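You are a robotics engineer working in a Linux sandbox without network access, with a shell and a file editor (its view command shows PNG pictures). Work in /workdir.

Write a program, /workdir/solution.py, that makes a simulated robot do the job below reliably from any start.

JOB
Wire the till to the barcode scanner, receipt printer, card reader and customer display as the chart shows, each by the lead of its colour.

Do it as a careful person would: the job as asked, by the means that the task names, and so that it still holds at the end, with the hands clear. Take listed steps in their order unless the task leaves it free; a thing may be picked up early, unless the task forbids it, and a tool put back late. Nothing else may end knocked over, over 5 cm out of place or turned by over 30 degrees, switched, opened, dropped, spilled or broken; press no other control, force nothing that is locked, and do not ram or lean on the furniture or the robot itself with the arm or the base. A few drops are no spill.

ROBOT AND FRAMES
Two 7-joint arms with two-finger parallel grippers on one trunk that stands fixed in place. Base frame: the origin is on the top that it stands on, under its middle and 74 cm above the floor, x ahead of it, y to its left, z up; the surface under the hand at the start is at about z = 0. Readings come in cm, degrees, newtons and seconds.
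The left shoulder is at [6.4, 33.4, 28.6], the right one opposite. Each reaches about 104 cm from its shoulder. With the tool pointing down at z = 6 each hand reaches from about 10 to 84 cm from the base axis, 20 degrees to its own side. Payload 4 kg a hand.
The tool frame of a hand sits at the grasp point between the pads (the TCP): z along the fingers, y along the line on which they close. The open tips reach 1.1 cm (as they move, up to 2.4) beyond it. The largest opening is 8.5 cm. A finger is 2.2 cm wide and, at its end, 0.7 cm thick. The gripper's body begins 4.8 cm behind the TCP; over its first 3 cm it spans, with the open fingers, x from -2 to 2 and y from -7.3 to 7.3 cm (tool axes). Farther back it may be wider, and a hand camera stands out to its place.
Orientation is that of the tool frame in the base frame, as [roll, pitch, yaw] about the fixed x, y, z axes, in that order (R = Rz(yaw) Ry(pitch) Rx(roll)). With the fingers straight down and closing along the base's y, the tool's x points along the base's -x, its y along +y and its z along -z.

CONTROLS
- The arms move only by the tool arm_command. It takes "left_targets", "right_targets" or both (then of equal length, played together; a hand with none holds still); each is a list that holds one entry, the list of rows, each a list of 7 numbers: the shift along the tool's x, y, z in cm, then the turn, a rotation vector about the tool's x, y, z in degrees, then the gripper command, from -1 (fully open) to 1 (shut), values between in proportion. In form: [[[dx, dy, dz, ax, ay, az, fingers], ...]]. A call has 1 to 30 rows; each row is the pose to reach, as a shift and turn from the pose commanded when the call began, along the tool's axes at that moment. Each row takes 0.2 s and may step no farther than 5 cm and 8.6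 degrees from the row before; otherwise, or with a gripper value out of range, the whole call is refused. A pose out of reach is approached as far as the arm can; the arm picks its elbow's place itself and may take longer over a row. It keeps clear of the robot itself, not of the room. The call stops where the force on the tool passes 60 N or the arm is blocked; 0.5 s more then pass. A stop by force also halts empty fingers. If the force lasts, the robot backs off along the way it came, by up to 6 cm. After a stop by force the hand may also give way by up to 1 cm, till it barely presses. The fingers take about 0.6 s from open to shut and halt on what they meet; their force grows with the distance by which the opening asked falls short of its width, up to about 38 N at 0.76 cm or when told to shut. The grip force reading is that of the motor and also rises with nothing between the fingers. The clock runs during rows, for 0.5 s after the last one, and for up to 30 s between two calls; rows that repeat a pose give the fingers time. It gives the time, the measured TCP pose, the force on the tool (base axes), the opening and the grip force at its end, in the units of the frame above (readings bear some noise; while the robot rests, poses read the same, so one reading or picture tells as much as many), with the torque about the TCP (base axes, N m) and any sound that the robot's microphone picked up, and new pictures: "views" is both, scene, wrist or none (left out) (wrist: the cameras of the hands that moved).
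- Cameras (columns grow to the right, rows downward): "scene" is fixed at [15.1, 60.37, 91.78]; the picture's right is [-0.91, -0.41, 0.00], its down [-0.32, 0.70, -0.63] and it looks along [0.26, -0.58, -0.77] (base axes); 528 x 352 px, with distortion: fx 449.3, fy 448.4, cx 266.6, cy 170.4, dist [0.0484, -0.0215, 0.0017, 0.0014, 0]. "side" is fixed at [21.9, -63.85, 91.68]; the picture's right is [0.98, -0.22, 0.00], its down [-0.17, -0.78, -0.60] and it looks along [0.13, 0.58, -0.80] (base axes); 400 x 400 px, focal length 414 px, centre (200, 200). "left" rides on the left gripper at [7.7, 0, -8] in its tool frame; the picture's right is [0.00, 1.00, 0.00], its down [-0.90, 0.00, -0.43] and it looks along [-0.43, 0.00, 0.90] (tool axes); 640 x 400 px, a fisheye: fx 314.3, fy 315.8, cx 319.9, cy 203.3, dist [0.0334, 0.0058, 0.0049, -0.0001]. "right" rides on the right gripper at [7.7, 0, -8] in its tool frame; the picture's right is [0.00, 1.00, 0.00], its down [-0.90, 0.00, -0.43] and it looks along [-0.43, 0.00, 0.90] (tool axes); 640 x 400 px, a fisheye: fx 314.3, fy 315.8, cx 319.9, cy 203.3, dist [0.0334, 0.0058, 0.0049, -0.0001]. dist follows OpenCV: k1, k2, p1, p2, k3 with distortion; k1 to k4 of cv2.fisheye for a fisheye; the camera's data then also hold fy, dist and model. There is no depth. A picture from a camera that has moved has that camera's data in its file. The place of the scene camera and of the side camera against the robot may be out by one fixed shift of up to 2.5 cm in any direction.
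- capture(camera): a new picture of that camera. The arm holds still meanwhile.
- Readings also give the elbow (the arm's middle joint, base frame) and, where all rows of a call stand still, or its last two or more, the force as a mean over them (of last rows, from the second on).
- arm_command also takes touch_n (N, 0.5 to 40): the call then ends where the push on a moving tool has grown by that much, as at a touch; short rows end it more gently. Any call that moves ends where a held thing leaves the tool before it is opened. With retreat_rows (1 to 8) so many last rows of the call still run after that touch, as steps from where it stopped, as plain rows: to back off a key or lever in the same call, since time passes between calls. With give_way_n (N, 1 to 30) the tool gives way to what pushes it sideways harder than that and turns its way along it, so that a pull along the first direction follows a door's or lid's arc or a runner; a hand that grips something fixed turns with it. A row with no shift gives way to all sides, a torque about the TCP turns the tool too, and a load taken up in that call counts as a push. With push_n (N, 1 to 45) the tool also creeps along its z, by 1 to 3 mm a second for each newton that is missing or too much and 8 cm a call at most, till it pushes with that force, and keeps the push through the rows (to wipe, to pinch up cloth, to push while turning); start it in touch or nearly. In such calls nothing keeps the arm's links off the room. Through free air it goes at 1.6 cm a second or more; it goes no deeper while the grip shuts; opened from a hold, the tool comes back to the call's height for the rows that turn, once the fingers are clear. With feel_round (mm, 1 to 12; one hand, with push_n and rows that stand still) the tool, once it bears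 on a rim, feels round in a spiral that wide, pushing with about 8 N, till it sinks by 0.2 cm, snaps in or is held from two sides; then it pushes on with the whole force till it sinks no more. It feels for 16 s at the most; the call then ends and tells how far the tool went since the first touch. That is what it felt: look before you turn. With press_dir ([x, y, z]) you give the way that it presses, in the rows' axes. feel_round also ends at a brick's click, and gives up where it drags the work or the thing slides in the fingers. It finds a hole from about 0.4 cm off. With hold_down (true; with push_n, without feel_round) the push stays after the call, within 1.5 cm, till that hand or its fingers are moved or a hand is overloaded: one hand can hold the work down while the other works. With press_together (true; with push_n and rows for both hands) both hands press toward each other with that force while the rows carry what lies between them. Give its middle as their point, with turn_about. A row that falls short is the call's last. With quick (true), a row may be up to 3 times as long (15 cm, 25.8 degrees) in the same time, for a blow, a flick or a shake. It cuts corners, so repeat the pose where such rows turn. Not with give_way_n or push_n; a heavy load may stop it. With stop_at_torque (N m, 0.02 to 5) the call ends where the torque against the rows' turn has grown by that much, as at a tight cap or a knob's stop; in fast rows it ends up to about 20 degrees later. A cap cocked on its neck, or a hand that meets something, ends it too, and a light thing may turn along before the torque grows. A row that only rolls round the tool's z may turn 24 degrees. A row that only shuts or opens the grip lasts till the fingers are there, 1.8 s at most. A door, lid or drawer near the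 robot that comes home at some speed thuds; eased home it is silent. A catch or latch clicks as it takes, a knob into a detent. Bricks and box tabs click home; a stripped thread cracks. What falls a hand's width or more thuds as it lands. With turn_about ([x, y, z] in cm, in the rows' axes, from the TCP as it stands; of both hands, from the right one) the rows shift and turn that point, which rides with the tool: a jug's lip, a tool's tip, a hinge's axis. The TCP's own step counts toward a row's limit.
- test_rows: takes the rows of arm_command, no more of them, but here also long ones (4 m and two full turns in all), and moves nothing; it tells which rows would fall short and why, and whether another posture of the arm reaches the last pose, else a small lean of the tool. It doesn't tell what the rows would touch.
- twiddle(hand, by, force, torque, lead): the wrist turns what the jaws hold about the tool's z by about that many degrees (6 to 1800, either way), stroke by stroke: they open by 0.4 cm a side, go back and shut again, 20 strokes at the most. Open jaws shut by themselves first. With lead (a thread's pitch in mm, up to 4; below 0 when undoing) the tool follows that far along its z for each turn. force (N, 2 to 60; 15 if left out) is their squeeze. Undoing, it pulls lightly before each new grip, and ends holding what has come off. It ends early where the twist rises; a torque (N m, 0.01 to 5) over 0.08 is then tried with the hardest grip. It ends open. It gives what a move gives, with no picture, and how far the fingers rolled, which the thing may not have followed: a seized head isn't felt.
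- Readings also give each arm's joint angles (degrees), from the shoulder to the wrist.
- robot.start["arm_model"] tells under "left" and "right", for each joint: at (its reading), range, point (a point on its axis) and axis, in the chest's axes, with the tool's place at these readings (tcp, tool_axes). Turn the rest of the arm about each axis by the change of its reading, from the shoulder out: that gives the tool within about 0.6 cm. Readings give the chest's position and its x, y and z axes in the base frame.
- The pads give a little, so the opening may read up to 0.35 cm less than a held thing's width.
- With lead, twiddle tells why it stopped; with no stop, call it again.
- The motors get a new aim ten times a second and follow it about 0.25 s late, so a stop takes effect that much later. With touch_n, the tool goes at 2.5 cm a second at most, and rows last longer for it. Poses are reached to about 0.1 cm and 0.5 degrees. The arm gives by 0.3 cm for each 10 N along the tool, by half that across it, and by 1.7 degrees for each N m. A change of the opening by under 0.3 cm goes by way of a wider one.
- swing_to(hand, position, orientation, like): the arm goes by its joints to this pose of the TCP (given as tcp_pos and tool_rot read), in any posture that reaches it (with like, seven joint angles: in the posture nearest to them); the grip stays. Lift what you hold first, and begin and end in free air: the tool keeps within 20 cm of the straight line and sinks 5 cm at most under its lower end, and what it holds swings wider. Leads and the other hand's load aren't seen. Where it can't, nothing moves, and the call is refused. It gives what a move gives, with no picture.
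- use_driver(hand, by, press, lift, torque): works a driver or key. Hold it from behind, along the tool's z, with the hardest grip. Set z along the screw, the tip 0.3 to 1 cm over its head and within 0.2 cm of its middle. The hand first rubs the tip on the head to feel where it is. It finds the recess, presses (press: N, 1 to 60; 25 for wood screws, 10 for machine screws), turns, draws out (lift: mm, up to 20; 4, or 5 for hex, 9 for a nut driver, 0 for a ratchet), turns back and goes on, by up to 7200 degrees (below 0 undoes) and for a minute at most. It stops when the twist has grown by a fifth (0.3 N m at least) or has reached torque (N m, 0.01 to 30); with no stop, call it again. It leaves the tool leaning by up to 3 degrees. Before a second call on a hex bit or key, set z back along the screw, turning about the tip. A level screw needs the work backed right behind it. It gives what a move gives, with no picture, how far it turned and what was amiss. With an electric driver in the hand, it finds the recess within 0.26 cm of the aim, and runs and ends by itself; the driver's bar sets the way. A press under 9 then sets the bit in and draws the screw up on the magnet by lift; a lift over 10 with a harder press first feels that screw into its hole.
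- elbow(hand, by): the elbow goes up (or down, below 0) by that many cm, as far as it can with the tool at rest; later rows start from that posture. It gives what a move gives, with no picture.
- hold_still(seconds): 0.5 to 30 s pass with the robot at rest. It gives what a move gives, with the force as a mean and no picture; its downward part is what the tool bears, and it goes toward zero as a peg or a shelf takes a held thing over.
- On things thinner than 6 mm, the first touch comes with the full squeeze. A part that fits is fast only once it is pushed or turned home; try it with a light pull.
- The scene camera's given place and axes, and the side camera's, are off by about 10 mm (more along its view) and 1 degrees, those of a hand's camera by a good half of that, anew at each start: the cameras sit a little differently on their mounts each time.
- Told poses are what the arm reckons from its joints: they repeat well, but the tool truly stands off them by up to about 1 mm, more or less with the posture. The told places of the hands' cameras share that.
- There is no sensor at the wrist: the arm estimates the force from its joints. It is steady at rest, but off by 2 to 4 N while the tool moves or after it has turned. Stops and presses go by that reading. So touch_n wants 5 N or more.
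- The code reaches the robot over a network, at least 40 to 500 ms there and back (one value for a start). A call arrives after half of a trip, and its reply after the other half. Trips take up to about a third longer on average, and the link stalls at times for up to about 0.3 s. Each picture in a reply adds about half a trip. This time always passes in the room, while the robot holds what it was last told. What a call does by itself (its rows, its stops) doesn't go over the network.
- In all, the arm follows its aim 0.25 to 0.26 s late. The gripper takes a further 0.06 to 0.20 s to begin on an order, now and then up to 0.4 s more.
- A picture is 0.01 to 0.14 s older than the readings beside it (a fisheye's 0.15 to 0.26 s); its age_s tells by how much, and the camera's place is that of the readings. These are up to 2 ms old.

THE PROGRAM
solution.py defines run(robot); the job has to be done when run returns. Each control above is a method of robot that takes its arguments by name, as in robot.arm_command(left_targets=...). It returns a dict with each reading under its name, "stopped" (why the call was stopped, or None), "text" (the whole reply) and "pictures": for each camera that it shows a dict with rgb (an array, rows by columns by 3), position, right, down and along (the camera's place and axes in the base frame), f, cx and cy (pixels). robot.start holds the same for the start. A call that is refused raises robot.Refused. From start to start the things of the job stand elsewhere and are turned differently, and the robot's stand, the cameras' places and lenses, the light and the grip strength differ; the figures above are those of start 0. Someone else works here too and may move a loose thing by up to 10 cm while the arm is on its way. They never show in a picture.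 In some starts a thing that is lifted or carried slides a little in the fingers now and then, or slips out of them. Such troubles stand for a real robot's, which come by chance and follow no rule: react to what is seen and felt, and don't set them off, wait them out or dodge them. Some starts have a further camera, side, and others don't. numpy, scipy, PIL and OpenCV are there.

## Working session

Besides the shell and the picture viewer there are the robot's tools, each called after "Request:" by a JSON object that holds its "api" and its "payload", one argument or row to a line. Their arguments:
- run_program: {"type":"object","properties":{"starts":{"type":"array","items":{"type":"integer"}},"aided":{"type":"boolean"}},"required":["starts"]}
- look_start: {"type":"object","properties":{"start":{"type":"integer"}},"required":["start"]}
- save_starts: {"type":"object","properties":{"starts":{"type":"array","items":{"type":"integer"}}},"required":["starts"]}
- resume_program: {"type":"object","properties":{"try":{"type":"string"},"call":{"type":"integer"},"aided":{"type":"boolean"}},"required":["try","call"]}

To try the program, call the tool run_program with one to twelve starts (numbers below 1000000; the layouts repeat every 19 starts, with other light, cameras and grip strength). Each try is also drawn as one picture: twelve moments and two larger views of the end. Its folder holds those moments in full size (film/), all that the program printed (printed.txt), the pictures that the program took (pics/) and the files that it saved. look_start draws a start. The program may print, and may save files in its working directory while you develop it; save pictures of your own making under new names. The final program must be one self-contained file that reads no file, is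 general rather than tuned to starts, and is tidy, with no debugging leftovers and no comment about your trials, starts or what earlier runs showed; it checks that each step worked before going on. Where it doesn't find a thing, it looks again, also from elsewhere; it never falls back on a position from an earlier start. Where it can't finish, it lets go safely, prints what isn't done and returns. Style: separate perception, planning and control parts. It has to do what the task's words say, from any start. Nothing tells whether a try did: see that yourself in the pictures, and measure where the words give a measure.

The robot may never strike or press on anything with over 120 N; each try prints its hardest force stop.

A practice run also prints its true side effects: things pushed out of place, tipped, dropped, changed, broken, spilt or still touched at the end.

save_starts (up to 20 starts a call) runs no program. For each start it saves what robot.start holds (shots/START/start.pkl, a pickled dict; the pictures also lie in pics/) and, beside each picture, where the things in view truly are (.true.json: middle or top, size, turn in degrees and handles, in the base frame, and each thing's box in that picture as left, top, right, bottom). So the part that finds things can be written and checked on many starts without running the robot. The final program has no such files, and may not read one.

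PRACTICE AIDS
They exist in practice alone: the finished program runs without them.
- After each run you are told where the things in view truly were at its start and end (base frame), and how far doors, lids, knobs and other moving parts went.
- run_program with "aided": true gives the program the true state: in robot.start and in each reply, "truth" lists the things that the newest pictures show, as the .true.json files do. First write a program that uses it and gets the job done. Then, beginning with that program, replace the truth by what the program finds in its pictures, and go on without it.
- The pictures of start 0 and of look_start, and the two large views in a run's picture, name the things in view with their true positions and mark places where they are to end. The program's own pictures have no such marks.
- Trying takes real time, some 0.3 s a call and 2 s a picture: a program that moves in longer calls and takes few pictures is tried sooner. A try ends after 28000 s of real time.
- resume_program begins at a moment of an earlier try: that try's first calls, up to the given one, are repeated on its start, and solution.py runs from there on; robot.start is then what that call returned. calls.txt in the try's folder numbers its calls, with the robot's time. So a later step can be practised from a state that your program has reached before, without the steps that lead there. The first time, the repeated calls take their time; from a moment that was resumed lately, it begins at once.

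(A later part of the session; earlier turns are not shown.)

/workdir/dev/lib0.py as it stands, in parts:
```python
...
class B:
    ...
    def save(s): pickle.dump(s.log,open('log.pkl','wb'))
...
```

Request:
{"api": "run_program", "payload": {
  "starts": [152,153,154,155,156,157,158,159,160,161,162,163]
}}

```text
start 152: the program ran to its end; ended at 725 s after 346 calls; force stops 0; side effects: none; picture: runs/032_start152/film.png
truly, at the start (base frame, cm): red lead middle [18.8, -37.7, 0.3]; red plug middle [24.9, -22.0, 0.6], turned -13.0 degrees; red plug middle [20.3, -20.9, 0.6], turned -13.0 degrees; yellow lead middle [37.1, -30.5, 0.3]; yellow plug middle [36.2, -13.3, 0.6], turned 31.0 degrees; yellow plug middle [32.1, -15.8, 0.6], turned 31.0 degrees; blue lead middle [21.3, 19.3, 0.3]; blue plug middle [27.4, 3.4, 0.7], turned -167.0 degrees; blue plug middle [22.7, 2.4, 0.7], turned -167.0 degrees; green lead middle [32.0, 12.2, 0.3]; green plug middle [37.2, -3.8, 0.6], turned -170.0 degrees; green plug middle [32.5, -4.7, 0.6], turned -170.0 degrees; receipt printer middle [49.5, 12.5, 4.7], turned -90.0 degrees; barcode scanner middle [46.7, 26.8, 6.6], turned -85.0 degrees; till middle [49.5, -10.0, 9.7], turned -90.0 degrees; card reader middle [47.1, -31.4, 4.0], turned -93.0 degrees
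truly, at the end (base frame, cm): red lead middle [32.5, 1.2, 1.6]; red plug middle [41.6, -13.0, 2.8], turned -90.0 degrees; red plug middle [41.4, 26.5, 2.8], turned -85.0 degrees; yellow lead middle [26.6, 3.5, 0.9]; yellow plug middle [41.6, 12.5, 2.8], turned -90.0 degrees; yellow plug middle [41.6, -1.3, 2.8], turned -90.0 degrees; blue lead middle [26.0, -18.6, 0.9]; blue plug middle [41.8, -7.1, 2.8], turned -90.0 degrees; blue plug middle [41.6, -31.1, 2.8], turned -93.0 degrees; green lead middle [31.0, -24.9, 1.3]; green plug middle [41.6, -43.5, 2.8], turned -92.0 degrees; green plug middle [41.7, -18.7, 2.8], turned -90.0 degrees; receipt printer middle [49.6, 12.5, 4.7], turned -90.0 degrees; barcode scanner middle [49.3, 27.1, 6.6], turned -86.0 degrees; till middle [49.6, -10.0, 9.7], turned -90.0 degrees; wiring chart middle [69.9, 28.2, 13.3], turned -88.0 degrees
All four leads are plugged in at both ends.

start 153: the program ran to its end; ended at 816 s after 388 calls; force stops 0; side effects: none; picture: runs/032_start153/film.png
truly, at the start (base frame, cm): red lead middle [23.4, -23.7, 0.4]; red plug middle [29.3, -8.0, 0.6], turned -13.0 degrees; red plug middle [24.6, -7.0, 0.6], turned -12.0 degrees; yellow lead middle [27.0, -11.1, 0.3]; yellow plug middle [38.2, 1.4, 0.6], turned -33.0 degrees; yellow plug middle [34.2, 4.1, 0.6], turned -33.0 degrees; blue lead middle [26.9, 24.2, 0.3]; blue plug middle [24.0, 7.5, 0.7], turned 164.0 degrees; blue plug middle [19.4, 8.9, 0.7], turned 164.0 degrees; green lead middle [31.0, 35.2, 0.4]; green plug middle [35.0, 18.6, 0.6], turned -175.0 degrees; green plug middle [30.0, 18.7, 0.6], turned -172.0 degrees; till middle [49.5, 10.0, 9.7], turned -90.0 degrees; card reader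 middle [49.5, -11.0, 4.0], turned -90.0 degrees; receipt printer middle [49.5, 32.5, 4.7], turned -90.0 degrees; barcode scanner middle [46.7, 47.1, 6.6], turned -87.0 degrees
truly, at the end (base frame, cm): red lead middle [33.8, 22.5, 2.1]; red plug middle [41.5, 47.0, 2.8], turned -87.0 degrees; red plug middle [41.6, 7.1, 2.8], turned -90.0 degrees; yellow lead middle [31.2, 18.3, 1.1]; yellow plug middle [41.6, 32.5, 2.8], turned -90.0 degrees; yellow plug middle [41.6, 18.7, 2.8], turned -90.0 degrees; blue lead middle [31.7, 6.5, 1.8]; blue plug middle [41.8, -11.0, 2.8], turned -91.0 degrees; blue plug middle [41.8, 12.9, 2.8], turned -90.0 degrees; green lead middle [30.2, -4.8, 1.6]; green plug middle [41.6, 1.3, 2.7], turned -91.0 degrees; green plug middle [41.7, -24.5, 2.8], turned -90.0 degrees; receipt printer middle [49.5, 32.5, 4.7], turned -90.0 degrees; barcode scanner middle [49.5, 47.3, 6.6], turned -88.0 degrees; till middle [49.6, 10.0, 9.7], turned -90.0 degrees; wiring chart middle [70.0, 34.3, 13.3], turned -93.0 degrees
All four leads are plugged in at both ends.

start 154: the program ran to its end; ended at 585 s after 259 calls; force stops 0; side effects: none; picture: runs/032_start154/film.png
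truly, at the start (base frame, cm): red lead middle [22.3, 12.1, 0.3]; red plug middle [34.0, 24.6, 0.6], turned -17.0 degrees; red plug middle [29.4, 26.0, 0.6], turned -17.0 degrees; yellow lead middle [20.2, -3.8, 0.3]; yellow plug middle [32.9, 7.8, 0.6], turned -23.0 degrees; yellow plug middle [28.5, 9.6, 0.6], turned -23.0 degrees; blue lead middle [52.1, 50.2, 0.3]; blue plug middle [47.5, 33.9, 0.7], turned 157.0 degrees; blue plug middle [43.1, 35.7, 0.7], turned 158.0 degrees; green lead middle [48.4, 38.0, 0.3]; green plug middle [45.5, 21.3, 0.6], turned 163.0 degrees; green plug middle [40.9, 22.9, 0.6], turned 162.0 degrees; card reader middle [34.3, -7.4, 4.0], turned -135.0 degrees; till middle [48.5, 9.1, 9.7], turned -136.0 degrees; customer display middle [24.7, -17.0, 7.3], turned -135.0 degrees
truly, at the end (base frame, cm): red lead middle [45.2, 35.0, 1.0]; red plug middle [40.8, 12.4, 2.8], turned -135.0 degrees; red plug middle [68.0, 38.1, 2.8], turned -134.0 degrees; yellow lead middle [44.2, 36.5, 1.1]; yellow plug middle [59.5, 29.0, 2.8], turned -135.0 degrees; yellow plug middle [48.9, 20.7, 2.8], turned -134.0 degrees; blue lead middle [26.1, 18.5, 1.0]; blue plug middle [45.0, 16.4, 2.8], turned -135.0 degrees; blue plug middle [28.9, -2.0, 2.8], turned -135.0 degrees; green lead middle [18.1, 7.9, 1.1]; green plug middle [19.2, -11.4, 2.9], turned -136.0 degrees; green plug middle [36.8, 8.1, 2.8], turned -133.0 degrees; receipt printer middle [65.1, 23.3, 4.7], turned -135.0 degrees; barcode scanner middle [73.7, 32.6, 6.6], turned -134.0 degrees; till roll middle [29.0, -43.1, 3.3], turned -110.0 degrees; till middle [48.5, 8.9, 9.7], turned -134.0 degrees
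All four leads are plugged in at both ends.

start 155: the program ran to its end; ended at 611 s after 290 calls; force stops 0; side effects: none; picture: runs/032_start155/film.png
truly, at the start (base frame, cm): red lead middle [27.3, -10.0, 0.3]; red plug middle [29.4, 6.7, 0.6], turned 1.0 degrees; red plug middle [24.6, 6.6, 0.6], turned 1.0 degrees; yellow lead middle [37.4, -18.5, 0.3]; yellow plug middle [40.5, -1.9, 0.6], turned -2.0 degrees; yellow plug middle [35.7, -1.7, 0.6], turned -2.0 degrees; blue lead middle [30.6, 48.5, 0.3]; blue plug middle [35.5, 32.2, 0.7], turned -172.0 degrees; blue plug middle [30.7, 31.5, 0.7], turned -171.0 degrees; green lead middle [39.0, 29.7, 2.9]; green plug middle [35.6, 15.3, 0.6], turned 157.0 degrees; green plug middle [31.2, 17.2, 0.6], turned 157.0 degrees; card reader middle [47.3, -12.1, 4.0], turned -97.0 degrees; receipt printer middle [46.9, 33.2, 4.7], turned -87.0 degrees; till middle [49.5, 10.0, 9.7], turned -90.0 degrees; barcode scanner middle [49.5, 46.0, 6.6], turned -90.0 degrees
truly, at the end (base frame, cm): red lead middle [28.8, 24.5, 1.2]; red plug middle [41.6, 7.1, 2.8], turned -90.0 degrees; red plug middle [41.7, 46.0, 2.8], turned -90.0 degrees; yellow lead middle [25.4, 23.1, 1.1]; yellow plug middle [39.3, 32.9, 2.8], turned -87.0 degrees; yellow plug middle [41.6, 18.7, 2.8], turned -90.0 degrees; blue lead middle [29.8, 4.2, 1.2]; blue plug middle [41.5, -12.0, 2.8], turned -97.0 degrees; blue plug middle [41.8, 12.9, 2.7], turned -90.0 degrees; green lead middle [27.2, -9.8, 1.0]; green plug middle [41.6, 1.3, 2.8], turned -90.0 degrees; green plug middle [41.4, -25.2, 2.8], turned -94.0 degrees; receipt printer middle [47.2, 33.2, 4.7], turned -87.0 degrees; barcode scanner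 middle [49.6, 46.0, 6.6], turned -90.0 degrees; till middle [49.5, 10.0, 9.7], turned -90.0 degrees; wiring chart middle [69.0, 50.0, 13.3], turned -89.0 degrees
All four leads are plugged in at both ends.

start 156: the program ran to its end; ended at 1237 s after 487 calls; force stops 0; side effects: none; picture: runs/032_start156/film.png
truly, at the start (base frame, cm): red lead middle [28.3, -47.2, 0.3]; red plug middle [30.7, -30.6, 0.6], turned 0.0 degrees; red plug middle [25.9, -30.6, 0.6], turned 0.0 degrees; yellow lead middle [34.7, -36.9, 0.3]; yellow plug middle [36.7, -20.7, 0.6], turned -8.0 degrees; yellow plug middle [31.9, -20.0, 0.6], turned -8.0 degrees; blue lead middle [30.1, 4.2, 0.3]; blue plug middle [24.5, -11.8, 0.7], turned 153.0 degrees; blue plug middle [20.2, -9.6, 0.7], turned 154.0 degrees; green lead middle [25.3, 6.7, 0.4]; green plug middle [38.7, -4.9, 0.6], turned -132.0 degrees; green plug middle [33.9, -6.6, 0.6], turned -133.0 degrees; customer display middle [49.6, -43.0, 7.3], turned -90.0 degrees; card reader middle [45.7, -30.8, 4.0], turned -88.0 degrees; receipt printer middle [49.5, 12.5, 4.7], turned -90.0 degrees; till middle [49.5, -10.0, 9.7], turned -90.0 degrees
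truly, at the end (base frame, cm): red lead middle [33.3, 2.6, 1.4]; red plug middle [41.6, 26.0, 2.8], turned -90.0 degrees; red plug middle [41.6, -12.9, 2.8], turned -90.0 degrees; yellow lead middle [30.6, -3.8, 1.0]; yellow plug middle [41.6, -1.3, 2.8], turned -90.0 degrees; yellow plug middle [41.6, 12.4, 2.8], turned -89.0 degrees; blue lead middle [25.9, -18.5, 1.2]; blue plug middle [41.8, -7.1, 2.8], turned -90.0 degrees; blue plug middle [41.8, -30.7, 2.8], turned -89.0 degrees; green lead middle [32.8, -22.8, 1.8]; green plug middle [41.7, -43.0, 2.8], turned -90.0 degrees; green plug middle [41.6, -18.7, 2.8], turned -90.0 degrees; receipt printer middle [49.6, 12.5, 4.7], turned -90.0 degrees; barcode scanner middle [49.6, 26.0, 6.6], turned -90.0 degrees; till middle [49.6, -10.0, 9.7], turned -90.0 degrees; wiring chart middle [69.6, 26.8, 13.3], turned -90.0 degrees
All four leads are plugged in at both ends.

start 157: the program ran to its end; ended at 953 s after 384 calls; force stops 0; side effects: none; picture: runs/032_start157/film.png
truly, at the start (base frame, cm): red lead middle [30.0, -11.6, 0.3]; red plug middle [24.9, 4.4, 0.6], turned 26.0 degrees; red plug middle [20.5, 2.3, 0.6], turned 26.0 degrees; yellow lead middle [37.5, -12.4, 0.4]; yellow plug middle [37.1, 4.7, 0.6], turned 31.0 degrees; yellow plug middle [33.0, 2.3, 0.6], turned 31.0 degrees; blue lead middle [30.8, 44.9, 0.3]; blue plug middle [35.6, 28.6, 0.7], turned -172.0 degrees; blue plug middle [30.8, 27.9, 0.7], turned -172.0 degrees; green lead middle [34.9, 34.2, 0.3]; green plug middle [36.9, 19.5, 0.6], turned -152.0 degrees; green plug middle [32.7, 17.2, 0.6], turned -152.0 degrees; barcode scanner middle [46.5, 45.2, 6.6], turned -92.0 degrees; card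 reader middle [46.6, -12.0, 4.0], turned -96.0 degrees; receipt printer middle [49.5, 32.5, 4.7], turned -90.0 degrees; customer display middle [48.0, -24.2, 7.3], turned -89.0 degrees
truly, at the end (base frame, cm): red lead middle [32.1, 20.5, 1.9]; red plug middle [41.6, 7.0, 2.8], turned -90.0 degrees; red plug middle [41.6, 45.1, 2.8], turned -91.0 degrees; yellow lead middle [32.2, 16.6, 0.9]; yellow plug middle [41.6, 32.5, 2.8], turned -90.0 degrees; yellow plug middle [41.6, 18.6, 2.8], turned -90.0 degrees; blue lead middle [29.3, 2.4, 1.4]; blue plug middle [41.6, -12.0, 2.8], turned -95.0 degrees; blue plug middle [41.8, 12.8, 2.8], turned -90.0 degrees; green lead middle [31.8, -4.2, 1.6]; green plug middle [41.6, -24.1, 2.8], turned -92.0 degrees; green plug middle [41.7, 1.2, 2.8], turned -90.0 degrees; receipt printer middle [49.5, 32.5, 4.7], turned -90.0 degrees; barcode scanner middle [49.5, 45.0, 6.6], turned -91.0 degrees; till middle [49.6, 10.0, 9.7], turned -90.0 degrees; wiring chart middle [71.5, 37.4, 13.3], turned -90.0 degrees
All four leads are plugged in at both ends.

start 158: the program ran to its end; ended at 921 s after 373 calls; force stops 0; side effects: none; picture: runs/032_start158/film.png
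truly, at the start (base frame, cm): red lead middle [16.3, 5.9, 0.3]; red plug middle [27.4, 18.5, 0.6], turned -33.0 degrees; red plug middle [23.4, 21.2, 0.6], turned -33.0 degrees; yellow lead middle [18.0, -5.0, 0.3]; yellow plug middle [30.0, 7.0, 0.6], turned -33.0 degrees; yellow plug middle [26.0, 9.6, 0.6], turned -33.0 degrees; blue lead middle [47.0, 37.3, 0.3]; blue plug middle [32.6, 27.2, 0.7], turned 116.0 degrees; blue plug middle [31.8, 32.0, 0.7], turned 130.0 degrees; green lead middle [51.7, 35.0, 0.4]; green plug middle [40.6, 22.5, 0.6], turned 133.0 degrees; green plug middle [37.6, 25.6, 0.6], turned 125.0 degrees; till middle [48.5, 9.3, 9.7], turned -134.0 degrees; card reader middle [33.5, -5.0, 4.0], turned -141.0 degrees; customer display middle [23.1, -15.5, 7.3], turned -137.0 degrees; receipt printer middle [63.1, 25.7, 4.7], turned -139.0 degrees
truly, at the end (base frame, cm): red lead middle [46.4, 35.0, 1.1]; red plug middle [41.0, 12.3, 2.8], turned -133.0 degrees; red plug middle [69.0, 38.4, 2.8], turned -135.0 degrees; yellow lead middle [40.7, 31.7, 1.0]; yellow plug middle [58.1, 31.7, 2.8], turned -138.0 degrees; yellow plug middle [48.9, 20.8, 2.8], turned -133.0 degrees; blue lead middle [37.3, 18.9, 1.6]; blue plug middle [29.7, -0.7, 2.8], turned -140.0 degrees; blue plug middle [45.1, 16.4, 2.8], turned -133.0 degrees; green lead middle [17.5, 9.5, 0.9]; green plug middle [37.0, 8.0, 2.8], turned -133.0 degrees; green plug middle [19.0, -11.5, 2.8], turned -137.0 degrees; receipt printer middle [63.3, 25.6, 4.7], turned -140.0 degrees; barcode scanner middle [74.7, 32.8, 6.6], turned -135.0 degrees; till roll middle [29.0, -43.1, 3.3], turned -110.0 degrees; till middle [48.8, 9.0, 9.7], turned -133.0 degrees
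Starting over from a fresh look: the blue plug has slipped in the fingers.
Starting over from a fresh look: there is no way to get at the blue plug.
Starting over from a fresh look: there is no way to get at the blue plug.
All four leads are plugged in at both ends.

start 159: the program ran to its end; ended at 926 s after 409 calls; force stops 0; side effects: none; picture: runs/032_start159/film.png
truly, at the start (base frame, cm): red lead middle [28.4, -7.4, 0.3]; red plug middle [22.2, 8.2, 0.6], turned 30.0 degrees; red plug middle [18.0, 5.8, 0.6], turned 30.0 degrees; yellow lead middle [33.8, -13.2, 0.4]; yellow plug middle [32.8, 3.5, 0.6], turned 12.0 degrees; yellow plug middle [28.5, 2.5, 0.6], turned 23.0 degrees; blue lead middle [22.2, 35.2, 0.5]; blue plug middle [24.6, 18.3, 0.7], turned -180.0 degrees; blue plug middle [19.8, 18.4, 0.7], turned -180.0 degrees; green lead middle [24.7, 27.0, 0.3]; green plug middle [34.4, 13.4, 0.6], turned -160.0 degrees; green plug middle [30.2, 10.9, 0.6], turned -152.0 degrees; card reader middle [46.7, -10.1, 4.0], turned -89.0 degrees; till middle [49.5, 10.0, 9.7], turned -90.0 degrees; receipt printer middle [47.6, 31.4, 4.7], turned -88.0 degrees; customer display middle [47.9, -25.1, 7.3], turned -90.0 degrees
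truly, at the end (base frame, cm): red lead middle [28.4, 26.0, 1.1]; red plug middle [41.6, 7.1, 2.8], turned -90.0 degrees; red plug middle [41.7, 46.0, 2.7], turned -90.0 degrees; yellow lead middle [26.3, 20.5, 1.0]; yellow plug middle [39.7, 31.1, 2.8], turned -88.0 degrees; yellow plug middle [41.6, 18.7, 2.8], turned -90.0 degrees; blue lead middle [25.9, 2.2, 1.2]; blue plug middle [41.8, 12.9, 2.8], turned -90.0 degrees; blue plug middle [41.8, -10.1, 2.8], turned -89.0 degrees; green lead middle [26.5, -11.7, 1.5]; green plug middle [41.7, 1.3, 2.8], turned -90.0 degrees; green plug middle [41.7, -25.2, 2.8], turned -90.0 degrees; receipt printer middle [47.7, 31.4, 4.7], turned -88.0 degrees; barcode scanner middle [49.6, 46.0, 6.6], turned -90.0 degrees; till middle [49.6, 10.0, 9.7], turned -90.0 degrees; wiring chart middle [70.5, 43.0, 13.3], turned -87.0 degrees
Starting over from a fresh look: the green lead is caught.
All four leads are plugged in at both ends.

start 160: the program ran to its end; ended at 663 s after 300 calls; force stops 0; side effects: none; picture: runs/032_start160/film.png
truly, at the start (base frame, cm): red lead middle [29.1, -15.9, 0.3]; red plug middle [25.9, 0.6, 0.6], turned 19.0 degrees; red plug middle [21.3, -0.9, 0.6], turned 19.0 degrees; yellow lead middle [36.3, -25.5, 0.4]; yellow plug middle [36.6, -8.6, 0.6], turned 13.0 degrees; yellow plug middle [31.9, -9.7, 0.6], turned 13.0 degrees; blue lead middle [17.9, 31.3, 0.3]; blue plug middle [23.9, 15.4, 0.7], turned -167.0 degrees; blue plug middle [19.2, 14.3, 0.7], turned -167.0 degrees; green lead middle [34.1, 24.1, 0.3]; green plug middle [34.1, 7.2, 0.6], turned 172.0 degrees; green plug middle [29.3, 7.9, 0.6], turned 172.0 degrees; receipt printer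 middle [49.5, 27.5, 4.7], turned -90.0 degrees; card reader middle [46.7, -14.6, 4.0], turned -95.0 degrees; till middle [47.6, 4.8, 9.7], turned -90.0 degrees; barcode scanner middle [49.5, 41.0, 6.6], turned -90.0 degrees
truly, at the end (base frame, cm): red lead middle [27.6, 21.1, 1.0]; red plug middle [39.8, 2.0, 2.8], turned -90.0 degrees; red plug middle [41.7, 41.0, 2.7], turned -90.0 degrees; yellow lead middle [27.6, 14.8, 1.1]; yellow plug middle [41.7, 27.5, 2.8], turned -90.0 degrees; yellow plug middle [39.8, 13.6, 2.8], turned -90.0 degrees; blue lead middle [24.2, -2.8, 1.0]; blue plug middle [40.0, 7.8, 2.8], turned -90.0 degrees; blue plug middle [40.5, -14.1, 2.8], turned -95.0 degrees; green lead middle [25.5, -14.6, 0.9]; green plug middle [39.8, -3.8, 2.8], turned -90.0 degrees; green plug middle [41.6, -29.9, 2.8], turned -90.0 degrees; receipt printer middle [49.6, 27.5, 4.7], turned -90.0 degrees; barcode scanner middle [49.6, 41.0, 6.6], turned -90.0 degrees; till middle [47.7, 4.8, 9.7], turned -90.0 degrees; wiring chart middle [71.2, 41.4, 13.3], turned -90.0 degrees
Starting over from a fresh look: the left fingers came down on something.
All four leads are plugged in at both ends.

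start 161: the program ran to its end; ended at 568 s after 272 calls; force stops 0; side effects: none; picture: runs/032_start161/film.png
truly, at the start (base frame, cm): red lead middle [31.0, -24.5, 0.3]; red plug middle [24.5, -9.0, 0.6], turned 31.0 degrees; red plug middle [20.4, -11.4, 0.6], turned 31.0 degrees; yellow lead middle [35.9, -17.0, 0.4]; yellow plug middle [33.9, 0.0, 0.6], turned 29.0 degrees; yellow plug middle [29.7, -2.3, 0.6], turned 29.0 degrees; blue lead middle [24.6, 26.8, 0.3]; blue plug middle [26.6, 9.9, 0.7], turned 179.0 degrees; blue plug middle [21.8, 10.0, 0.7], turned 179.0 degrees; green lead middle [33.7, 29.1, 0.3]; green plug middle [34.9, 12.3, 0.6], turned 176.0 degrees; green plug middle [30.1, 12.6, 0.6], turned 176.0 degrees; receipt printer middle [47.3, 22.6, 4.7], turned -94.0 degrees; barcode scanner middle [49.5, 36.0, 6.6], turned -90.0 degrees; wiring chart middle [70.1, 32.6, 13.3], turned -92.0 degrees; till middle [49.5, 0.0, 9.7], turned -90.0 degrees
truly, at the end (base frame, cm): red lead middle [28.4, 16.0, 1.1]; red plug middle [41.6, -3.0, 2.8], turned -90.0 degrees; red plug middle [41.6, 36.0, 2.6], turned -90.0 degrees; yellow lead middle [24.3, 15.6, 0.8]; yellow plug middle [41.6, 8.7, 2.8], turned -90.0 degrees; yellow plug middle [39.4, 23.1, 2.8], turned -93.0 degrees; blue lead middle [26.0, -9.0, 1.0]; blue plug middle [41.8, 2.9, 2.8], turned -90.0 degrees; blue plug middle [41.8, -21.0, 2.8], turned -90.0 degrees; green lead middle [26.3, -20.0, 1.0]; green plug middle [41.6, -8.7, 2.8], turned -90.0 degrees; green plug middle [41.6, -34.5, 2.8], turned -90.0 degrees; receipt printer middle [47.3, 22.6, 4.7], turned -94.0 degrees; till middle [49.6, 0.0, 9.7], turned -90.0 degrees; card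 reader middle [49.6, -21.0, 4.0], turned -90.0 degrees; barcode scanner middle [49.6, 36.0, 6.6], turned -90.0 degrees
All four leads are plugged in at both ends.

start 162: the program ran to its end; ended at 683 s after 321 calls; force stops 0; side effects: none; picture: runs/032_start162/film.png
truly, at the start (base frame, cm): red lead middle [28.7, -6.5, 0.3]; red plug middle [32.7, 10.1, 0.6], turned 20.0 degrees; red plug middle [28.1, 8.5, 0.6], turned 20.0 degrees; yellow lead middle [36.3, -20.1, 0.3]; yellow plug middle [36.2, -2.9, 0.6], turned 23.0 degrees; yellow plug middle [31.7, -4.8, 0.6], turned 23.0 degrees; blue lead middle [22.6, 35.3, 0.3]; blue plug middle [25.1, 18.4, 0.7], turned -180.0 degrees; blue plug middle [20.3, 18.4, 0.7], turned -180.0 degrees; green lead middle [32.8, 36.0, 0.3]; green plug middle [35.2, 19.4, 0.6], turned -180.0 degrees; green plug middle [30.4, 19.4, 0.6], turned -180.0 degrees; card reader middle [49.5, -11.0, 4.0], turned -90.0 degrees; till middle [49.5, 10.0, 9.7], turned -90.0 degrees; receipt printer middle [46.9, 32.4, 4.7], turned -82.0 degrees; customer display middle [47.5, -24.2, 7.3], turned -88.0 degrees
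truly, at the end (base frame, cm): red lead middle [28.1, 27.2, 0.9]; red plug middle [41.6, 7.1, 2.8], turned -90.0 degrees; red plug middle [40.2, 46.2, 2.8], turned -89.0 degrees; yellow lead middle [25.2, 22.4, 1.1]; yellow plug middle [39.3, 31.5, 2.8], turned -83.0 degrees; yellow plug middle [41.6, 18.7, 2.8], turned -90.0 degrees; blue lead middle [27.6, 1.2, 1.1]; blue plug middle [41.8, -11.0, 2.9], turned -90.0 degrees; blue plug middle [41.8, 12.9, 2.8], turned -89.0 degrees; green lead middle [26.0, -10.5, 1.0]; green plug middle [41.7, 1.3, 2.8], turned -90.0 degrees; green plug middle [41.1, -24.3, 2.8], turned -89.0 degrees; till middle [49.6, 10.0, 9.7], turned -90.0 degrees; barcode scanner middle [48.3, 46.1, 6.6], turned -91.0 degrees; receipt printer middle [47.2, 32.5, 4.7], turned -83.0 degrees; card reader middle [49.6, -11.0, 4.0], turned -90.0 degrees
All four leads are plugged in at both ends.

start 163: the program ran to its end; ended at 965 s after 390 calls; force stops 0; side effects: none; picture: runs/032_start163/film.png
truly, at the start (base frame, cm): red lead middle [26.0, -18.5, 0.3]; red plug middle [28.7, -1.9, 0.6], turned -1.0 degrees; red plug middle [23.9, -1.8, 0.6], turned -1.0 degrees; yellow lead middle [36.6, -5.1, 0.3]; yellow plug middle [37.9, 12.0, 0.6], turned 16.0 degrees; yellow plug middle [33.3, 10.7, 0.6], turned 16.0 degrees; blue lead middle [29.6, 43.3, 0.5]; blue plug middle [27.3, 26.4, 0.7], turned 169.0 degrees; blue plug middle [22.1, 28.0, 0.7], turned 163.0 degrees; green lead middle [29.9, 40.3, 0.3]; green plug middle [38.8, 26.0, 0.6], turned -162.0 degrees; green plug middle [34.3, 24.1, 0.6], turned -159.0 degrees; card reader middle [46.1, -11.2, 4.0], turned -88.0 degrees; barcode scanner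 middle [47.0, 47.4, 6.6], turned -85.0 degrees; till middle [49.5, 10.0, 9.7], turned -90.0 degrees; receipt printer middle [49.5, 32.5, 4.7], turned -90.0 degrees
truly, at the end (base frame, cm): red lead middle [29.2, 23.4, 1.3]; red plug middle [41.6, 7.1, 2.8], turned -90.0 degrees; red plug middle [40.6, 46.9, 2.8], turned -84.0 degrees; yellow lead middle [29.6, 19.4, 1.0]; yellow plug middle [41.6, 32.5, 2.8], turned -90.0 degrees; yellow plug middle [41.6, 18.7, 2.8], turned -90.0 degrees; blue lead middle [29.4, 8.7, 1.6]; blue plug middle [41.8, 12.9, 2.8], turned -90.0 degrees; blue plug middle [39.6, -11.5, 2.8], turned -88.0 degrees; green lead middle [32.9, -3.8, 1.3]; green plug middle [41.5, -24.7, 2.8], turned -95.0 degrees; green plug middle [41.6, 1.3, 2.8], turned -90.0 degrees; receipt printer middle [49.5, 32.5, 4.7], turned -90.0 degrees; barcode scanner middle [48.5, 47.6, 6.6], turned -84.0 degrees; till middle [49.6, 10.0, 9.7], turned -90.0 degrees; wiring chart middle [70.8, 46.8, 13.3], turned -91.0 degrees
Starting over from a fresh look: the right hand was held up on its way.
Starting over from a fresh look: the fingers don't hold the blue plug by its sides.
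All four leads are plugged in at both ends.
```

```bash
cd /workdir; cmp solution.py dev/final_a.py && echo same; ls runs | tail -14; for d in runs/032_*; do echo $d; cat $d/printed.txt; done; ls runs/032_start152 runs/032_start152/film
```

```text
same
030_start139
031_start139
032_start152
032_start153
032_start154
032_start155
032_start156
032_start157
032_start158
032_start159
032_start160
032_start161
032_start162
032_start163
runs/032_start152
All four leads are plugged in at both ends.
runs/032_start153
All four leads are plugged in at both ends.
runs/032_start154
All four leads are plugged in at both ends.
runs/032_start155
All four leads are plugged in at both ends.
runs/032_start156
All four leads are plugged in at both ends.
runs/032_start157
All four leads are plugged in at both ends.
runs/032_start158
Starting over from a fresh look: the blue plug has slipped in the fingers.
Starting over from a fresh look: there is no way to get at the blue plug.
Starting over from a fresh look: there is no way to get at the blue plug.
All four leads are plugged in at both ends.
runs/032_start159
Starting over from a fresh look: the green lead is caught.
All four leads are plugged in at both ends.
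runs/032_start160
Starting over from a fresh look: the left fingers came down on something.
All four leads are plugged in at both ends.
runs/032_start161
All four leads are plugged in at both ends.
runs/032_start162
All four leads are plugged in at both ends.
runs/032_start163
Starting over from a fresh look: the right hand was held up on its way.
Starting over from a fresh look: the fingers don't hold the blue plug by its sides.
All four leads are plugged in at both ends.
runs/032_start152:
calls.txt
film
film.png
pics
printed.txt
solution.py

runs/032_start152/film:
00_0s.png
01_28s.png
02_69s.png
03_94s.png
04_125s.png
05_160s.png
06_226s.png
07_290s.png
08_362s.png
09_455s.png
10_630s.png
11_725s.png
```

View /workdir/runs/032_start158/film.png

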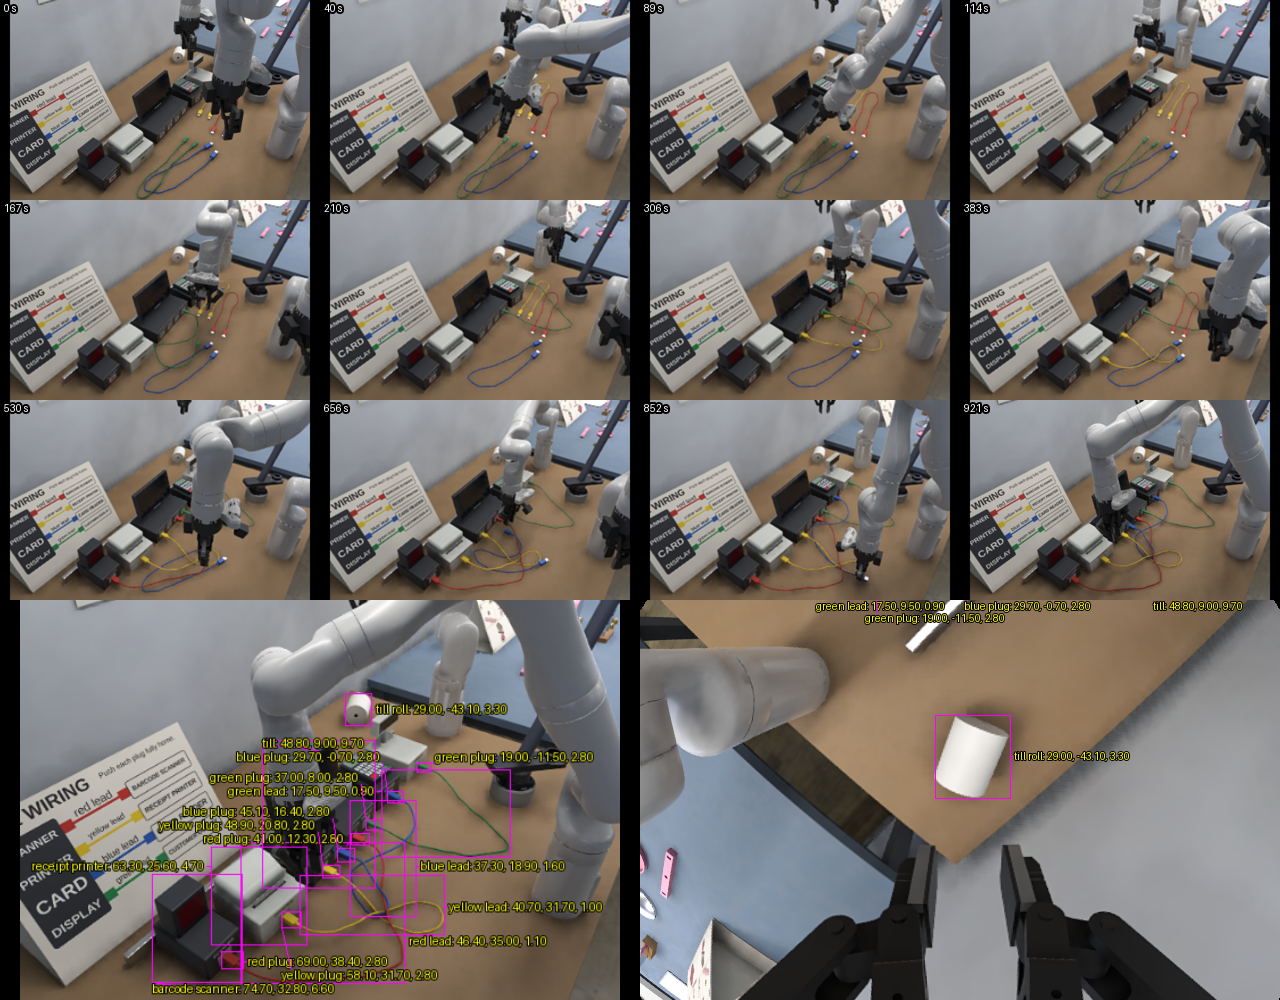

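```bash
cd /workdir; for d in runs/032_*; do echo $d; tail -3 $d/calls.txt | cut -c1-260; done; grep -n "^def \|^class \|^    def " solution.py | sed -n '100,220p'
```

```text
runs/032_start152
344 720.3 s arm_command
345 723.4 s swing_to
346 724.4 s arm_command
runs/032_start153
386 812.6 s swing_to
387 814.7 s swing_to
388 815.7 s arm_command
runs/032_start154
257 581.1 s arm_command
258 584.3 s swing_to
259 585.4 s arm_command
runs/032_start155
288 608.4 s swing_to
289 610.4 s swing_to
290 611.3 s arm_command
runs/032_start156
485 1231.8 s arm_command
486 1235.4 s swing_to
487 1236.6 s arm_command
runs/032_start157
382 949.4 s swing_to
383 951.3 s swing_to
384 952.4 s arm_command
runs/032_start158
371 917.8 s swing_to
372 919.2 s swing_to
373 920.4 s arm_command
runs/032_start159
407 923.0 s swing_to
408 924.9 s swing_to
409 925.9 s arm_command
runs/032_start160
298 660.3 s swing_to
299 662.4 s swing_to
300 663.4 s arm_command
runs/032_start161
270 563.3 s arm_command
271 567.3 s swing_to
272 568.2 s arm_command
runs/032_start162
319 680.2 s arm_command
320 682.0 s swing_to
321 683.0 s arm_command
runs/032_start163
388 962.0 s swing_to
389 964.0 s swing_to
390 965.0 s arm_command
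853:def slipped(pose, shape, sunk, pitch):
859:def roll_of(views, plug):
870:def cable_spots(view, colour):
886:def cable_before(view, socket):
893:def snagged(view):
902:def draped_on(view, socket, colour):
906:    def patches_at(xs, ys, z):
915:def trace_cable(view, plug, length=20.0, step=0.5):
939:def seated_pose(socket, short=0.0):
944:def combined(old, new):
953:class Bench:
956:    def __init__(self):
968:    def note_sockets(self, view):
973:    def front(self):
978:    def stands_alone(self, socket):
981:    def till_sockets(self):
998:    def device_socket(self, colour):
1002:    def row(self):
1009:    def lookalikes(self):
1014:    def work_out_wiring(self, margin):
1028:    def close_survey(self):
1038:    def open_ports(self, colour=None):
1041:    def refresh(self, port, view):
1060:    def check(self, port, view, mark=False):
1086:    def follow_plug(self, port, view):
1099:    def blocks(self, with_plugs):
1110:    def clearance(self, points, with_plugs=True):
1119:    def before_row(self, point, view=None):
1127:    def seats(self, colour):
1131:    def span(self, colour, point):
1135:    def note_plugs(self, view, lenient=False):
1154:    def suppose_plug(self, views, colour):
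1169:    def misses(self, colour, point):
1173:    def buried(self, plug):
1180:    def forget(self, plug):
1183:    def tries(self, point):
1188:def shows(view, plug):
1194:def in_line(view, point, seat):
1200:def seating(view, socket, colour):
1224:def on_side(hand, point):
1228:def other_hand(hand):
1232:def from_feet(point):
1237:def too_deep(hand, place, front):
1242:def hub_poses(hand, front):
1249:def mirrored(joints, bend):
1257:def postures(hand, pose):
1289:def plan_postures(hand, poses, start=None, near=None, end=None, spin=False):
1314:def line(start, goal, pace=12.0):
1321:def through(*poses, pace=12.0):
1327:class Assignment:
1335:def assign(route, now):
1354:class Grasp:
1363:    def on_body(self):
1367:    def tool(self):
1378:def footprint(plug, along=0.0):
1382:def body_grasps(plug, stations=STATIONS):
1388:def handling_grasps(plug, cable):
1394:def tugging_grasps(bench, view, colour, point, spread):
1406:def hand_outline(opening):
1418:def room(bench, tools, opening):
1423:def cornered(bench, plug):
1427:def neighbours(bench, plug):
1437:def any_within(points, frame, half_length, half_width):
1441:def taken_area(views, frame, xs, ys, ignored=None, fine=True):
1456:def crowding(views, grasp, plug):
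1461:    def taken(ys, ignored=None):
1468:def rated(bench, views, plug, grasps):
1486:def direct_grasp(bench, views, plug, slack=0.0):
1492:def picking_way(grasp):
1496:def square_in_hand(tool, plug):
1502:def rolled_grasp(bench, arm, plug, roll):
1513:def trails(plug, grasp):
1518:def lift_off(plug, grasp):
1528:def overhead_poses(plug):
1534:def socket_view_pose(socket, aside=0.0, back=7.0, height=TRAVEL_HEIGHT, lean=0.0):
1540:def next_row_view(bench, looked):
1549:    def need(aside):
1557:def till_front(bench):
1563:def search_poses(bench):
1569:def plugging_route(plug, socket):
1576:def undraping_route(bench, tool, place):
1583:def awkwardness(bench, plug):
1593:def lead_costs(bench):
1610:def task_cost(bench, plug, port, now):
1628:def next_task(bench, failures, now):
1643:class Manoeuvre:
1652:def cheapest(*manoeuvres):
1656:def frames_round(frame, trailing):
1664:def frames_before_till(bench):
1671:def clear_spots(bench, views, plug, grasp, frames, origin, margin=7.0):
1678:    def strain(colour, frame, limit):
1699:def plan_shift(bench, plug, grasps, socket, now):
1721:def plan_rake(bench, plug, now):
1745:def plan_manoeuvre(bench, plug, socket, now):
1751:def plan_tug(bench, view, colour, point, now, spread=35.0):
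1757:def shaking_route(bench, tool):
1766:def plan_laying(bench, view, load, margin):
1784:class Handover:
1792:def handover_grasps(plug):
1799:def plan_handover(bench, plug, socket, now):
1822:class Setback(Exception):
1826:class Rig:
1829:    def __init__(self, robot):
1834:    def call(self, control, **arguments):
1843:    def heard(self, word):
1847:    def joints(self):
1850:    def able_at(self, point):
1856:    def take(self, task):
1864:    def look_from(self, *poses):
1876:class Arm:
1877:    def __init__(self, rig, hand):
1883:    def reading(self, name):
1887:    def pose(self):
1892:    def joints(self):
1896:    def opening(self):
1899:    def move(self, goal=None, opening=None, step=2.0, rest=2, **options):
1911:    def reach(self, goal, **options):
1917:    def swing_to(self, pose, joints):
1929:    def swing(self, poses, chain):
1936:    def carry(self, goals, then):
1945:    def close_on(self, tool, grasp):
```

```bash
cd /workdir; cat src/i_job.py 2>/dev/null | tail -260 || ls src
```

```text
    def let_go(self):
        """Lays down whatever a hand still holds, and lifts both hands clear."""
        if self.load is not None and self.load.arm.opening > 0.15:
            with suppress(*TROUBLES):
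                self.put_away()
        self.load = None
        for arm in self.rig.arms.values():
            if arm.asked_opening == 0.0:
                if arm.opening > 0.15 and arm.pose.p[2] > 3.5:
                    arm.move(at_height(arm.pose, 2.7), step=1.0, touch_n=8.0)
                arm.release()
            arm.rise()

    def rake(self, arm, start, end):
        self.bench.tried.append(start.p)
        arm.reach(start.shifted(2.5 * UP), opening=0.0, step=3.0)
        arm.move(start, step=0.4, touch_n=6.0)
        arm.move(at_height(end, min(arm.pose.p[2], end.p[2] + 0.3)), step=0.6, touch_n=15.0)
        arm.move(arm.pose.shifted(0.4 * (start.p - end.p) / np.linalg.norm(start.p - end.p)), rest=0)
        arm.move(at_height(arm.pose, 8.0), opening=0.5, rest=0)

    def shift(self, move, plug, result):
        """Carries out a manoeuvre on the plug, which is then expected at the result."""
        arm = self.rig.take(move.task)
        self.bench.shifts[plug.colour] += 1
        if move.grasp is None:
            self.rake(arm, *move.route)
            self.bench.forget(plug)
            self.bench.plugs.append(result)
        else:
            self.grip(arm, plug, move.grasp)
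            self.bench.forget(plug)
            if not all(arm.move(pose, step=1.0, rest=0, touch_n=9.0) for pose in move.route[1:-1]):
                self.set_down(at_height(arm.pose, move.route[-1].p[2]), None)
                raise Setback(f"the {plug.colour} lead is caught")
            self.set_down(move.route[-1], result)

    def worth_it(self, move, port):
        """Whether to risk a manoeuvre; a poor one is taken only after the port has been put off."""
        return move is not None and move.cost < 2.0 + self.failures[port]

    def free(self, plug, port):
        """Moves a plug that can't be taken to its socket from where it lies; a view from aside shows more cable."""
        socket = self.bench.ports[port]
        move = plan_manoeuvre(self.bench, plug, socket, self.rig.able_at(plug.pose.p))
        if move is None or move.cost > 0.55:
            seen = self.look_again(plug, self.rig.look_from(*overhead_poses(plug)[1:]))
            move = cheapest(move, seen and plan_manoeuvre(self.bench, seen, socket, self.rig.able_at(plug.pose.p)))
        if not self.worth_it(move, port):
            self.bench.forget(plug)
            raise Setback(f"there is no way to get at the {plug.colour} plug")
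        self.shift(move, plug, move.result)

    def dig_out(self, plug, port, view):
        """Draws a lead by its cable from under what hides its plug, and looks for that plug there."""
        move = plan_tug(self.bench, view, plug.colour, plug.pose.p, self.rig.joints)
        if not self.worth_it(move, port):
            raise Setback(f"there is no way to uncover the {plug.colour} plug")
        self.shift(move, plug, None)
        view = self.rig.look_from(*overhead_poses(replace(move.result, pose=at_height(move.grasp.frame, 0.5))))
        if view is not None:
            self.bench.note_plugs(view)

    def clear_socket(self, socket):
        """Draws away any cable that hangs before a socket."""
        for _ in range(3):
            view = self.rig.look_from(socket_view_pose(socket, 0.0, 5.0, 20.0, -8.0))
            colour = view and cable_before(view, socket)
            move = colour and plan_tug(self.bench, view, colour, socket.p, self.rig.joints)
            if move is None or move.cost > 2.0:
                return
            self.shift(move, Plug(colour, level_pose(socket.p, 0.0)), None)

    # ---- plugging in ----

    def sight_socket(self, port):
        """Carries the plug to where the hand sees its socket, and measures that anew."""
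        arm = self.load.arm
        side = np.copysign(7.0, seated_pose(self.bench.ports[port]).local(arm.pose.p)[1])
        for aside, back, height in ((side, 7.0, TRAVEL_HEIGHT), (-side, 7.0, TRAVEL_HEIGHT), (side, 14.0, 22.0)):
            socket = self.bench.ports[port]
            arm.carry([socket_view_pose(socket, y, back, height) for y in (aside, -aside, 0.0)],
                      then=seated_pose(socket) @ self.load.in_hand.inverse())
            if self.bench.refresh(port, arm.look()):
                return

    def present(self, socket):
        """Holds the plug level just before the socket, notes how it sits in the fingers, and gives the view."""
        load, arm, plug = self.load, self.load.arm, self.load.plug
        for _ in range(3):
            front = seated_pose(socket, plug.shape.tip + 1.4) @ load.in_hand.inverse()
            arm.reach(front.nudged([0.0, 0.3 * arm.camera.true.p[1], 0.0, 0.0, 0.0, 0.0]), step=1.0, touch_n=15.0)
            view = arm.look()
            slip = slip_of(view, replace(plug, pose=load.in_hand)) if arm.holds(load.grasp.width) else None
            sunk, pitch = slip or (np.inf, 0.0)
            if abs(sunk) < MOST_SINK and PITCHES[0] < pitch < PITCHES[1]:
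                load.in_hand = slipped(load.in_hand, plug.shape, sunk - np.clip(sunk, -0.06, 0.06), 0.0)
                return view
            if not -MOST_DIP < pitch <= PITCHES[0]:
                break
            load.in_hand = slipped(load.in_hand, plug.shape, sunk, pitch)
        raise Setback(f"the {plug.colour} plug has slipped in the fingers")

    def line_up(self, socket):
        """Brings the plug before the socket, and measures the hole from there."""
        load, plug = self.load, self.load.plug
        load.arm.reach(seated_pose(socket, 3.5).shifted(6.0 * UP) @ load.in_hand.inverse(), step=3.0, rest=0)
        view = self.present(socket)
        seen = measure_between_fingers(view, socket, replace(plug, pose=view.tool @ load.in_hand))
        if seen is None:
            raise Setback(f"the {plug.colour} plug's socket isn't where it was")
        return seen

    def sweep(self, socket):
        """Comes down close before the socket, to press any cable that hangs there out of the way."""
        tip = socket.shape.tip
        for short, z in ((tip + 1.4, 2.4), (tip + 0.3, 2.4), (tip + 0.3, -1.1), (tip + 0.3, 0.0)):
            pose = seated_pose(socket, short).shifted(z * UP) @ self.load.in_hand.inverse()
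            self.load.arm.move(pose, step=0.6, touch_n=8.0)

    def push_home(self, socket):
        """Pushes the plug in until it snaps; a loose device first slides back against the rail."""
        arm, in_hand, tip = self.load.arm, self.load.in_hand, socket.shape.tip
        snaps = self.rig.heard("snap")
        for short, step in ((tip + 0.3, 0.5), (tip - 0.3, 0.2)):
            arm.move(seated_pose(socket, short) @ in_hand.inverse(), step=step)
        pushes = [{"push_n": 20.0}] * 2 + [{"push_n": 24.0, "feel_round": 4.0}, {"push_n": 26.0}]
        while pushes and seated_pose(socket).local((arm.pose @ in_hand).p)[0] < 3.5:
            before = arm.pose
            arm.push(ahead(socket.heading), **pushes[0])
            if self.rig.heard("snap") > snaps:
                return True
            if (arm.pose.p - before.p) @ ahead(socket.heading) < 0.5:
                pushes.pop(0)
        return False

    def plug_in(self, port):
        bench, arm = self.bench, self.load.arm
        for again in (False, True):
            self.sight_socket(port)
            socket = self.line_up(bench.ports[port])
            if again:
                self.sweep(socket)
            if self.push_home(socket):
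                break
            arm.move(arm.pose.shifted(-4.0 * ahead(socket.heading)), step=0.6)
            arm.rise(LIFT_HEIGHT)
        else:
            self.let_go()
            if port[1] == TILL:
                self.clear_socket(socket)
            raise Setback(f"the {port[0]} plug didn't go home in the {port[1]}")
        bench.filled.add(port)
        bench.shifts[port[0]] = 0
        bench.laid.clear()
        in_hand, self.load = self.load.in_hand, None
        self.leave_seated(arm, in_hand, port, socket, mark=True)

    def press_home(self, port):
        """Takes hold of a plug that a pull has left askew or proud of its socket, and pushes it fully home."""
        socket = self.bench.ports[port]
        plug = Plug(port[0], seated_pose(socket, self.bench.proud[port]))
        grasp = body_grasps(plug, (-0.7,))[0]
        tool = grasp.tool.shifted((SOCKET_HEIGHT - plug.shape.height / 2) * UP)
        task = assign(through(socket_view_pose(socket), at_height(tool, LIFT_HEIGHT), tool), self.rig.joints)
        self.presses[port] += 1
        if task is not None:
            arm = self.rig.take(task)
            arm.reach(at_height(tool, LIFT_HEIGHT), opening=grasp.opening, rest=0)
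            arm.close_on(tool, grasp)
            in_hand = square_in_hand(arm.pose, plug)
            if arm.opening < 0.1:
                self.bench.filled.discard(port)
            if not arm.holds(grasp.width, spare=0.35):
                arm.release()
                raise Setback(f"the fingers didn't get hold of the {port[0]} plug in the {port[1]}")
            arm.push(ahead(socket.heading), push_n=15.0)
            self.leave_seated(arm, in_hand, port, socket)

    def leave_seated(self, arm, in_hand, port, socket, mark=False):
        """Lets go of a plug that was pushed home, and looks at how it sits and at what lies before it."""
        slid = (arm.pose @ in_hand).p - seated_pose(socket).p
        self.bench.ports[port] = replace(socket, p=socket.p + slid * (1, 1, 0))
        arm.release()
        arm.move(arm.pose.shifted(6.0 * UP - 0.8 * ahead(socket.heading)), rest=0)
        arm.move(socket_view_pose(socket, 0.0, 9.0, 22.0, -8.0), step=4.0, rest=0)
        view = arm.look()
        self.bench.check(port, view, mark)
        self.bench.note_plugs(view)

    # ---- the whole ----

    def connect(self, plug, port):
        """One step toward having this plug in this port."""
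        task = assign(plugging_route(plug, self.bench.ports[port]), self.rig.able_at(plug.pose.p))
        arm = task and self.rig.take(task)
        view = arm.look() if arm else self.rig.look_from(*overhead_poses(plug))
        seen = self.look_again(plug, view)
        grasp = arm and seen and direct_grasp(self.bench, [view], seen, slack=0.6)
        if grasp is not None:
            seen, views = self.look_closer(arm, seen, grasp)
            grasp = direct_grasp(self.bench, views, seen)
        if grasp is not None:
            self.pick(arm, seen, grasp, views, self.bench.ports[port])
            self.plug_in(port)
        elif seen is not None:
            self.free(seen, port)
        elif view is not None and self.bench.buried(plug):
            self.dig_out(plug, port, view)

    def step(self):
        """Goes on with the port that suits best; a lead that is half done comes first."""
        bench = self.bench
        wanted = {colour for colour, _ in bench.open_ports()}
        half_done = {colour for colour in wanted if len(bench.open_ports(colour)) == 1 and not self.failures[colour]}
        self.search(half_done or wanted)
        self.failures.update(half_done - {plug.colour for plug in bench.plugs})
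        task = next_task(bench, self.failures, self.rig.joints)
        if task is None:
            self.failures["search"] += 1
            raise Setback("no loose plug is in sight")
        plug, port = task
        try:
            self.connect(plug, port)
        except TROUBLES:
            self.failures[port] += 1
            raise

    def work(self):
        """Does the job; gives the ports that aren't known to hold their plug."""
        self.survey()
        for _ in range(MOST_STEPS):
            try:
                if not self.bench.open_ports() or self.rig.heard("pop") > self.pops and self.plugs_lost() > 0:
                    unsure = self.check_ports()
                proud = [port for port in self.bench.proud if self.presses[port] < 2]
                if self.bench.open_ports():
                    self.step()
                elif not proud:
                    return sorted(unsure.union(self.bench.proud))
                else:
                    for port in proud:
                        self.press_home(port)
            except TROUBLES as setback:
                print(f"Starting over from a fresh look: {setback}.")
                self.let_go()
                if self.failures["search"] > 1:
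                    break
        return self.bench.open_ports()


def run(robot):
    job = Wiring(robot)
    try:
        missing = [f"the {colour} lead isn't seen to be home in the {end}" for colour, end in job.work()]
    except TROUBLES as setback:
        missing = [str(setback)]
    with suppress(Setback):
        job.let_go()
    print("Not done: " + "; ".join(missing) if missing else "All four leads are plugged in at both ends.")
```

View /workdir/runs/032_start158/film/11_921s.png

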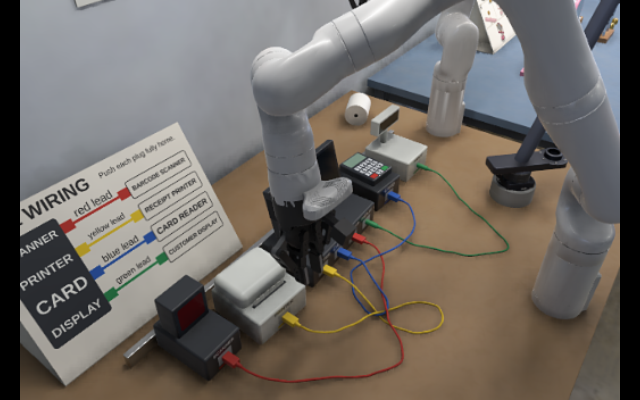

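```bash
cd /workdir; python - <<'E'
from PIL import Image, ImageDraw
import glob
ds=sorted(glob.glob('runs/032_*'))
for k in range(2):
    M=Image.new('RGB',(1920,800))
    for i,d in enumerate(ds[6*k:6*k+6]):
        f=sorted(glob.glob(d+'/film/*.png'))[-1]
        im=Image.open(f).convert('RGB').resize((640,400))
        ImageDraw.Draw(im).text((30,5),d[-8:],fill='yellow')
        M.paste(im,(640*(i%3),400*(i//3)))
    M.save(f'/tmp/ends032_{k}.png')
E
```

```text
(no output)
```

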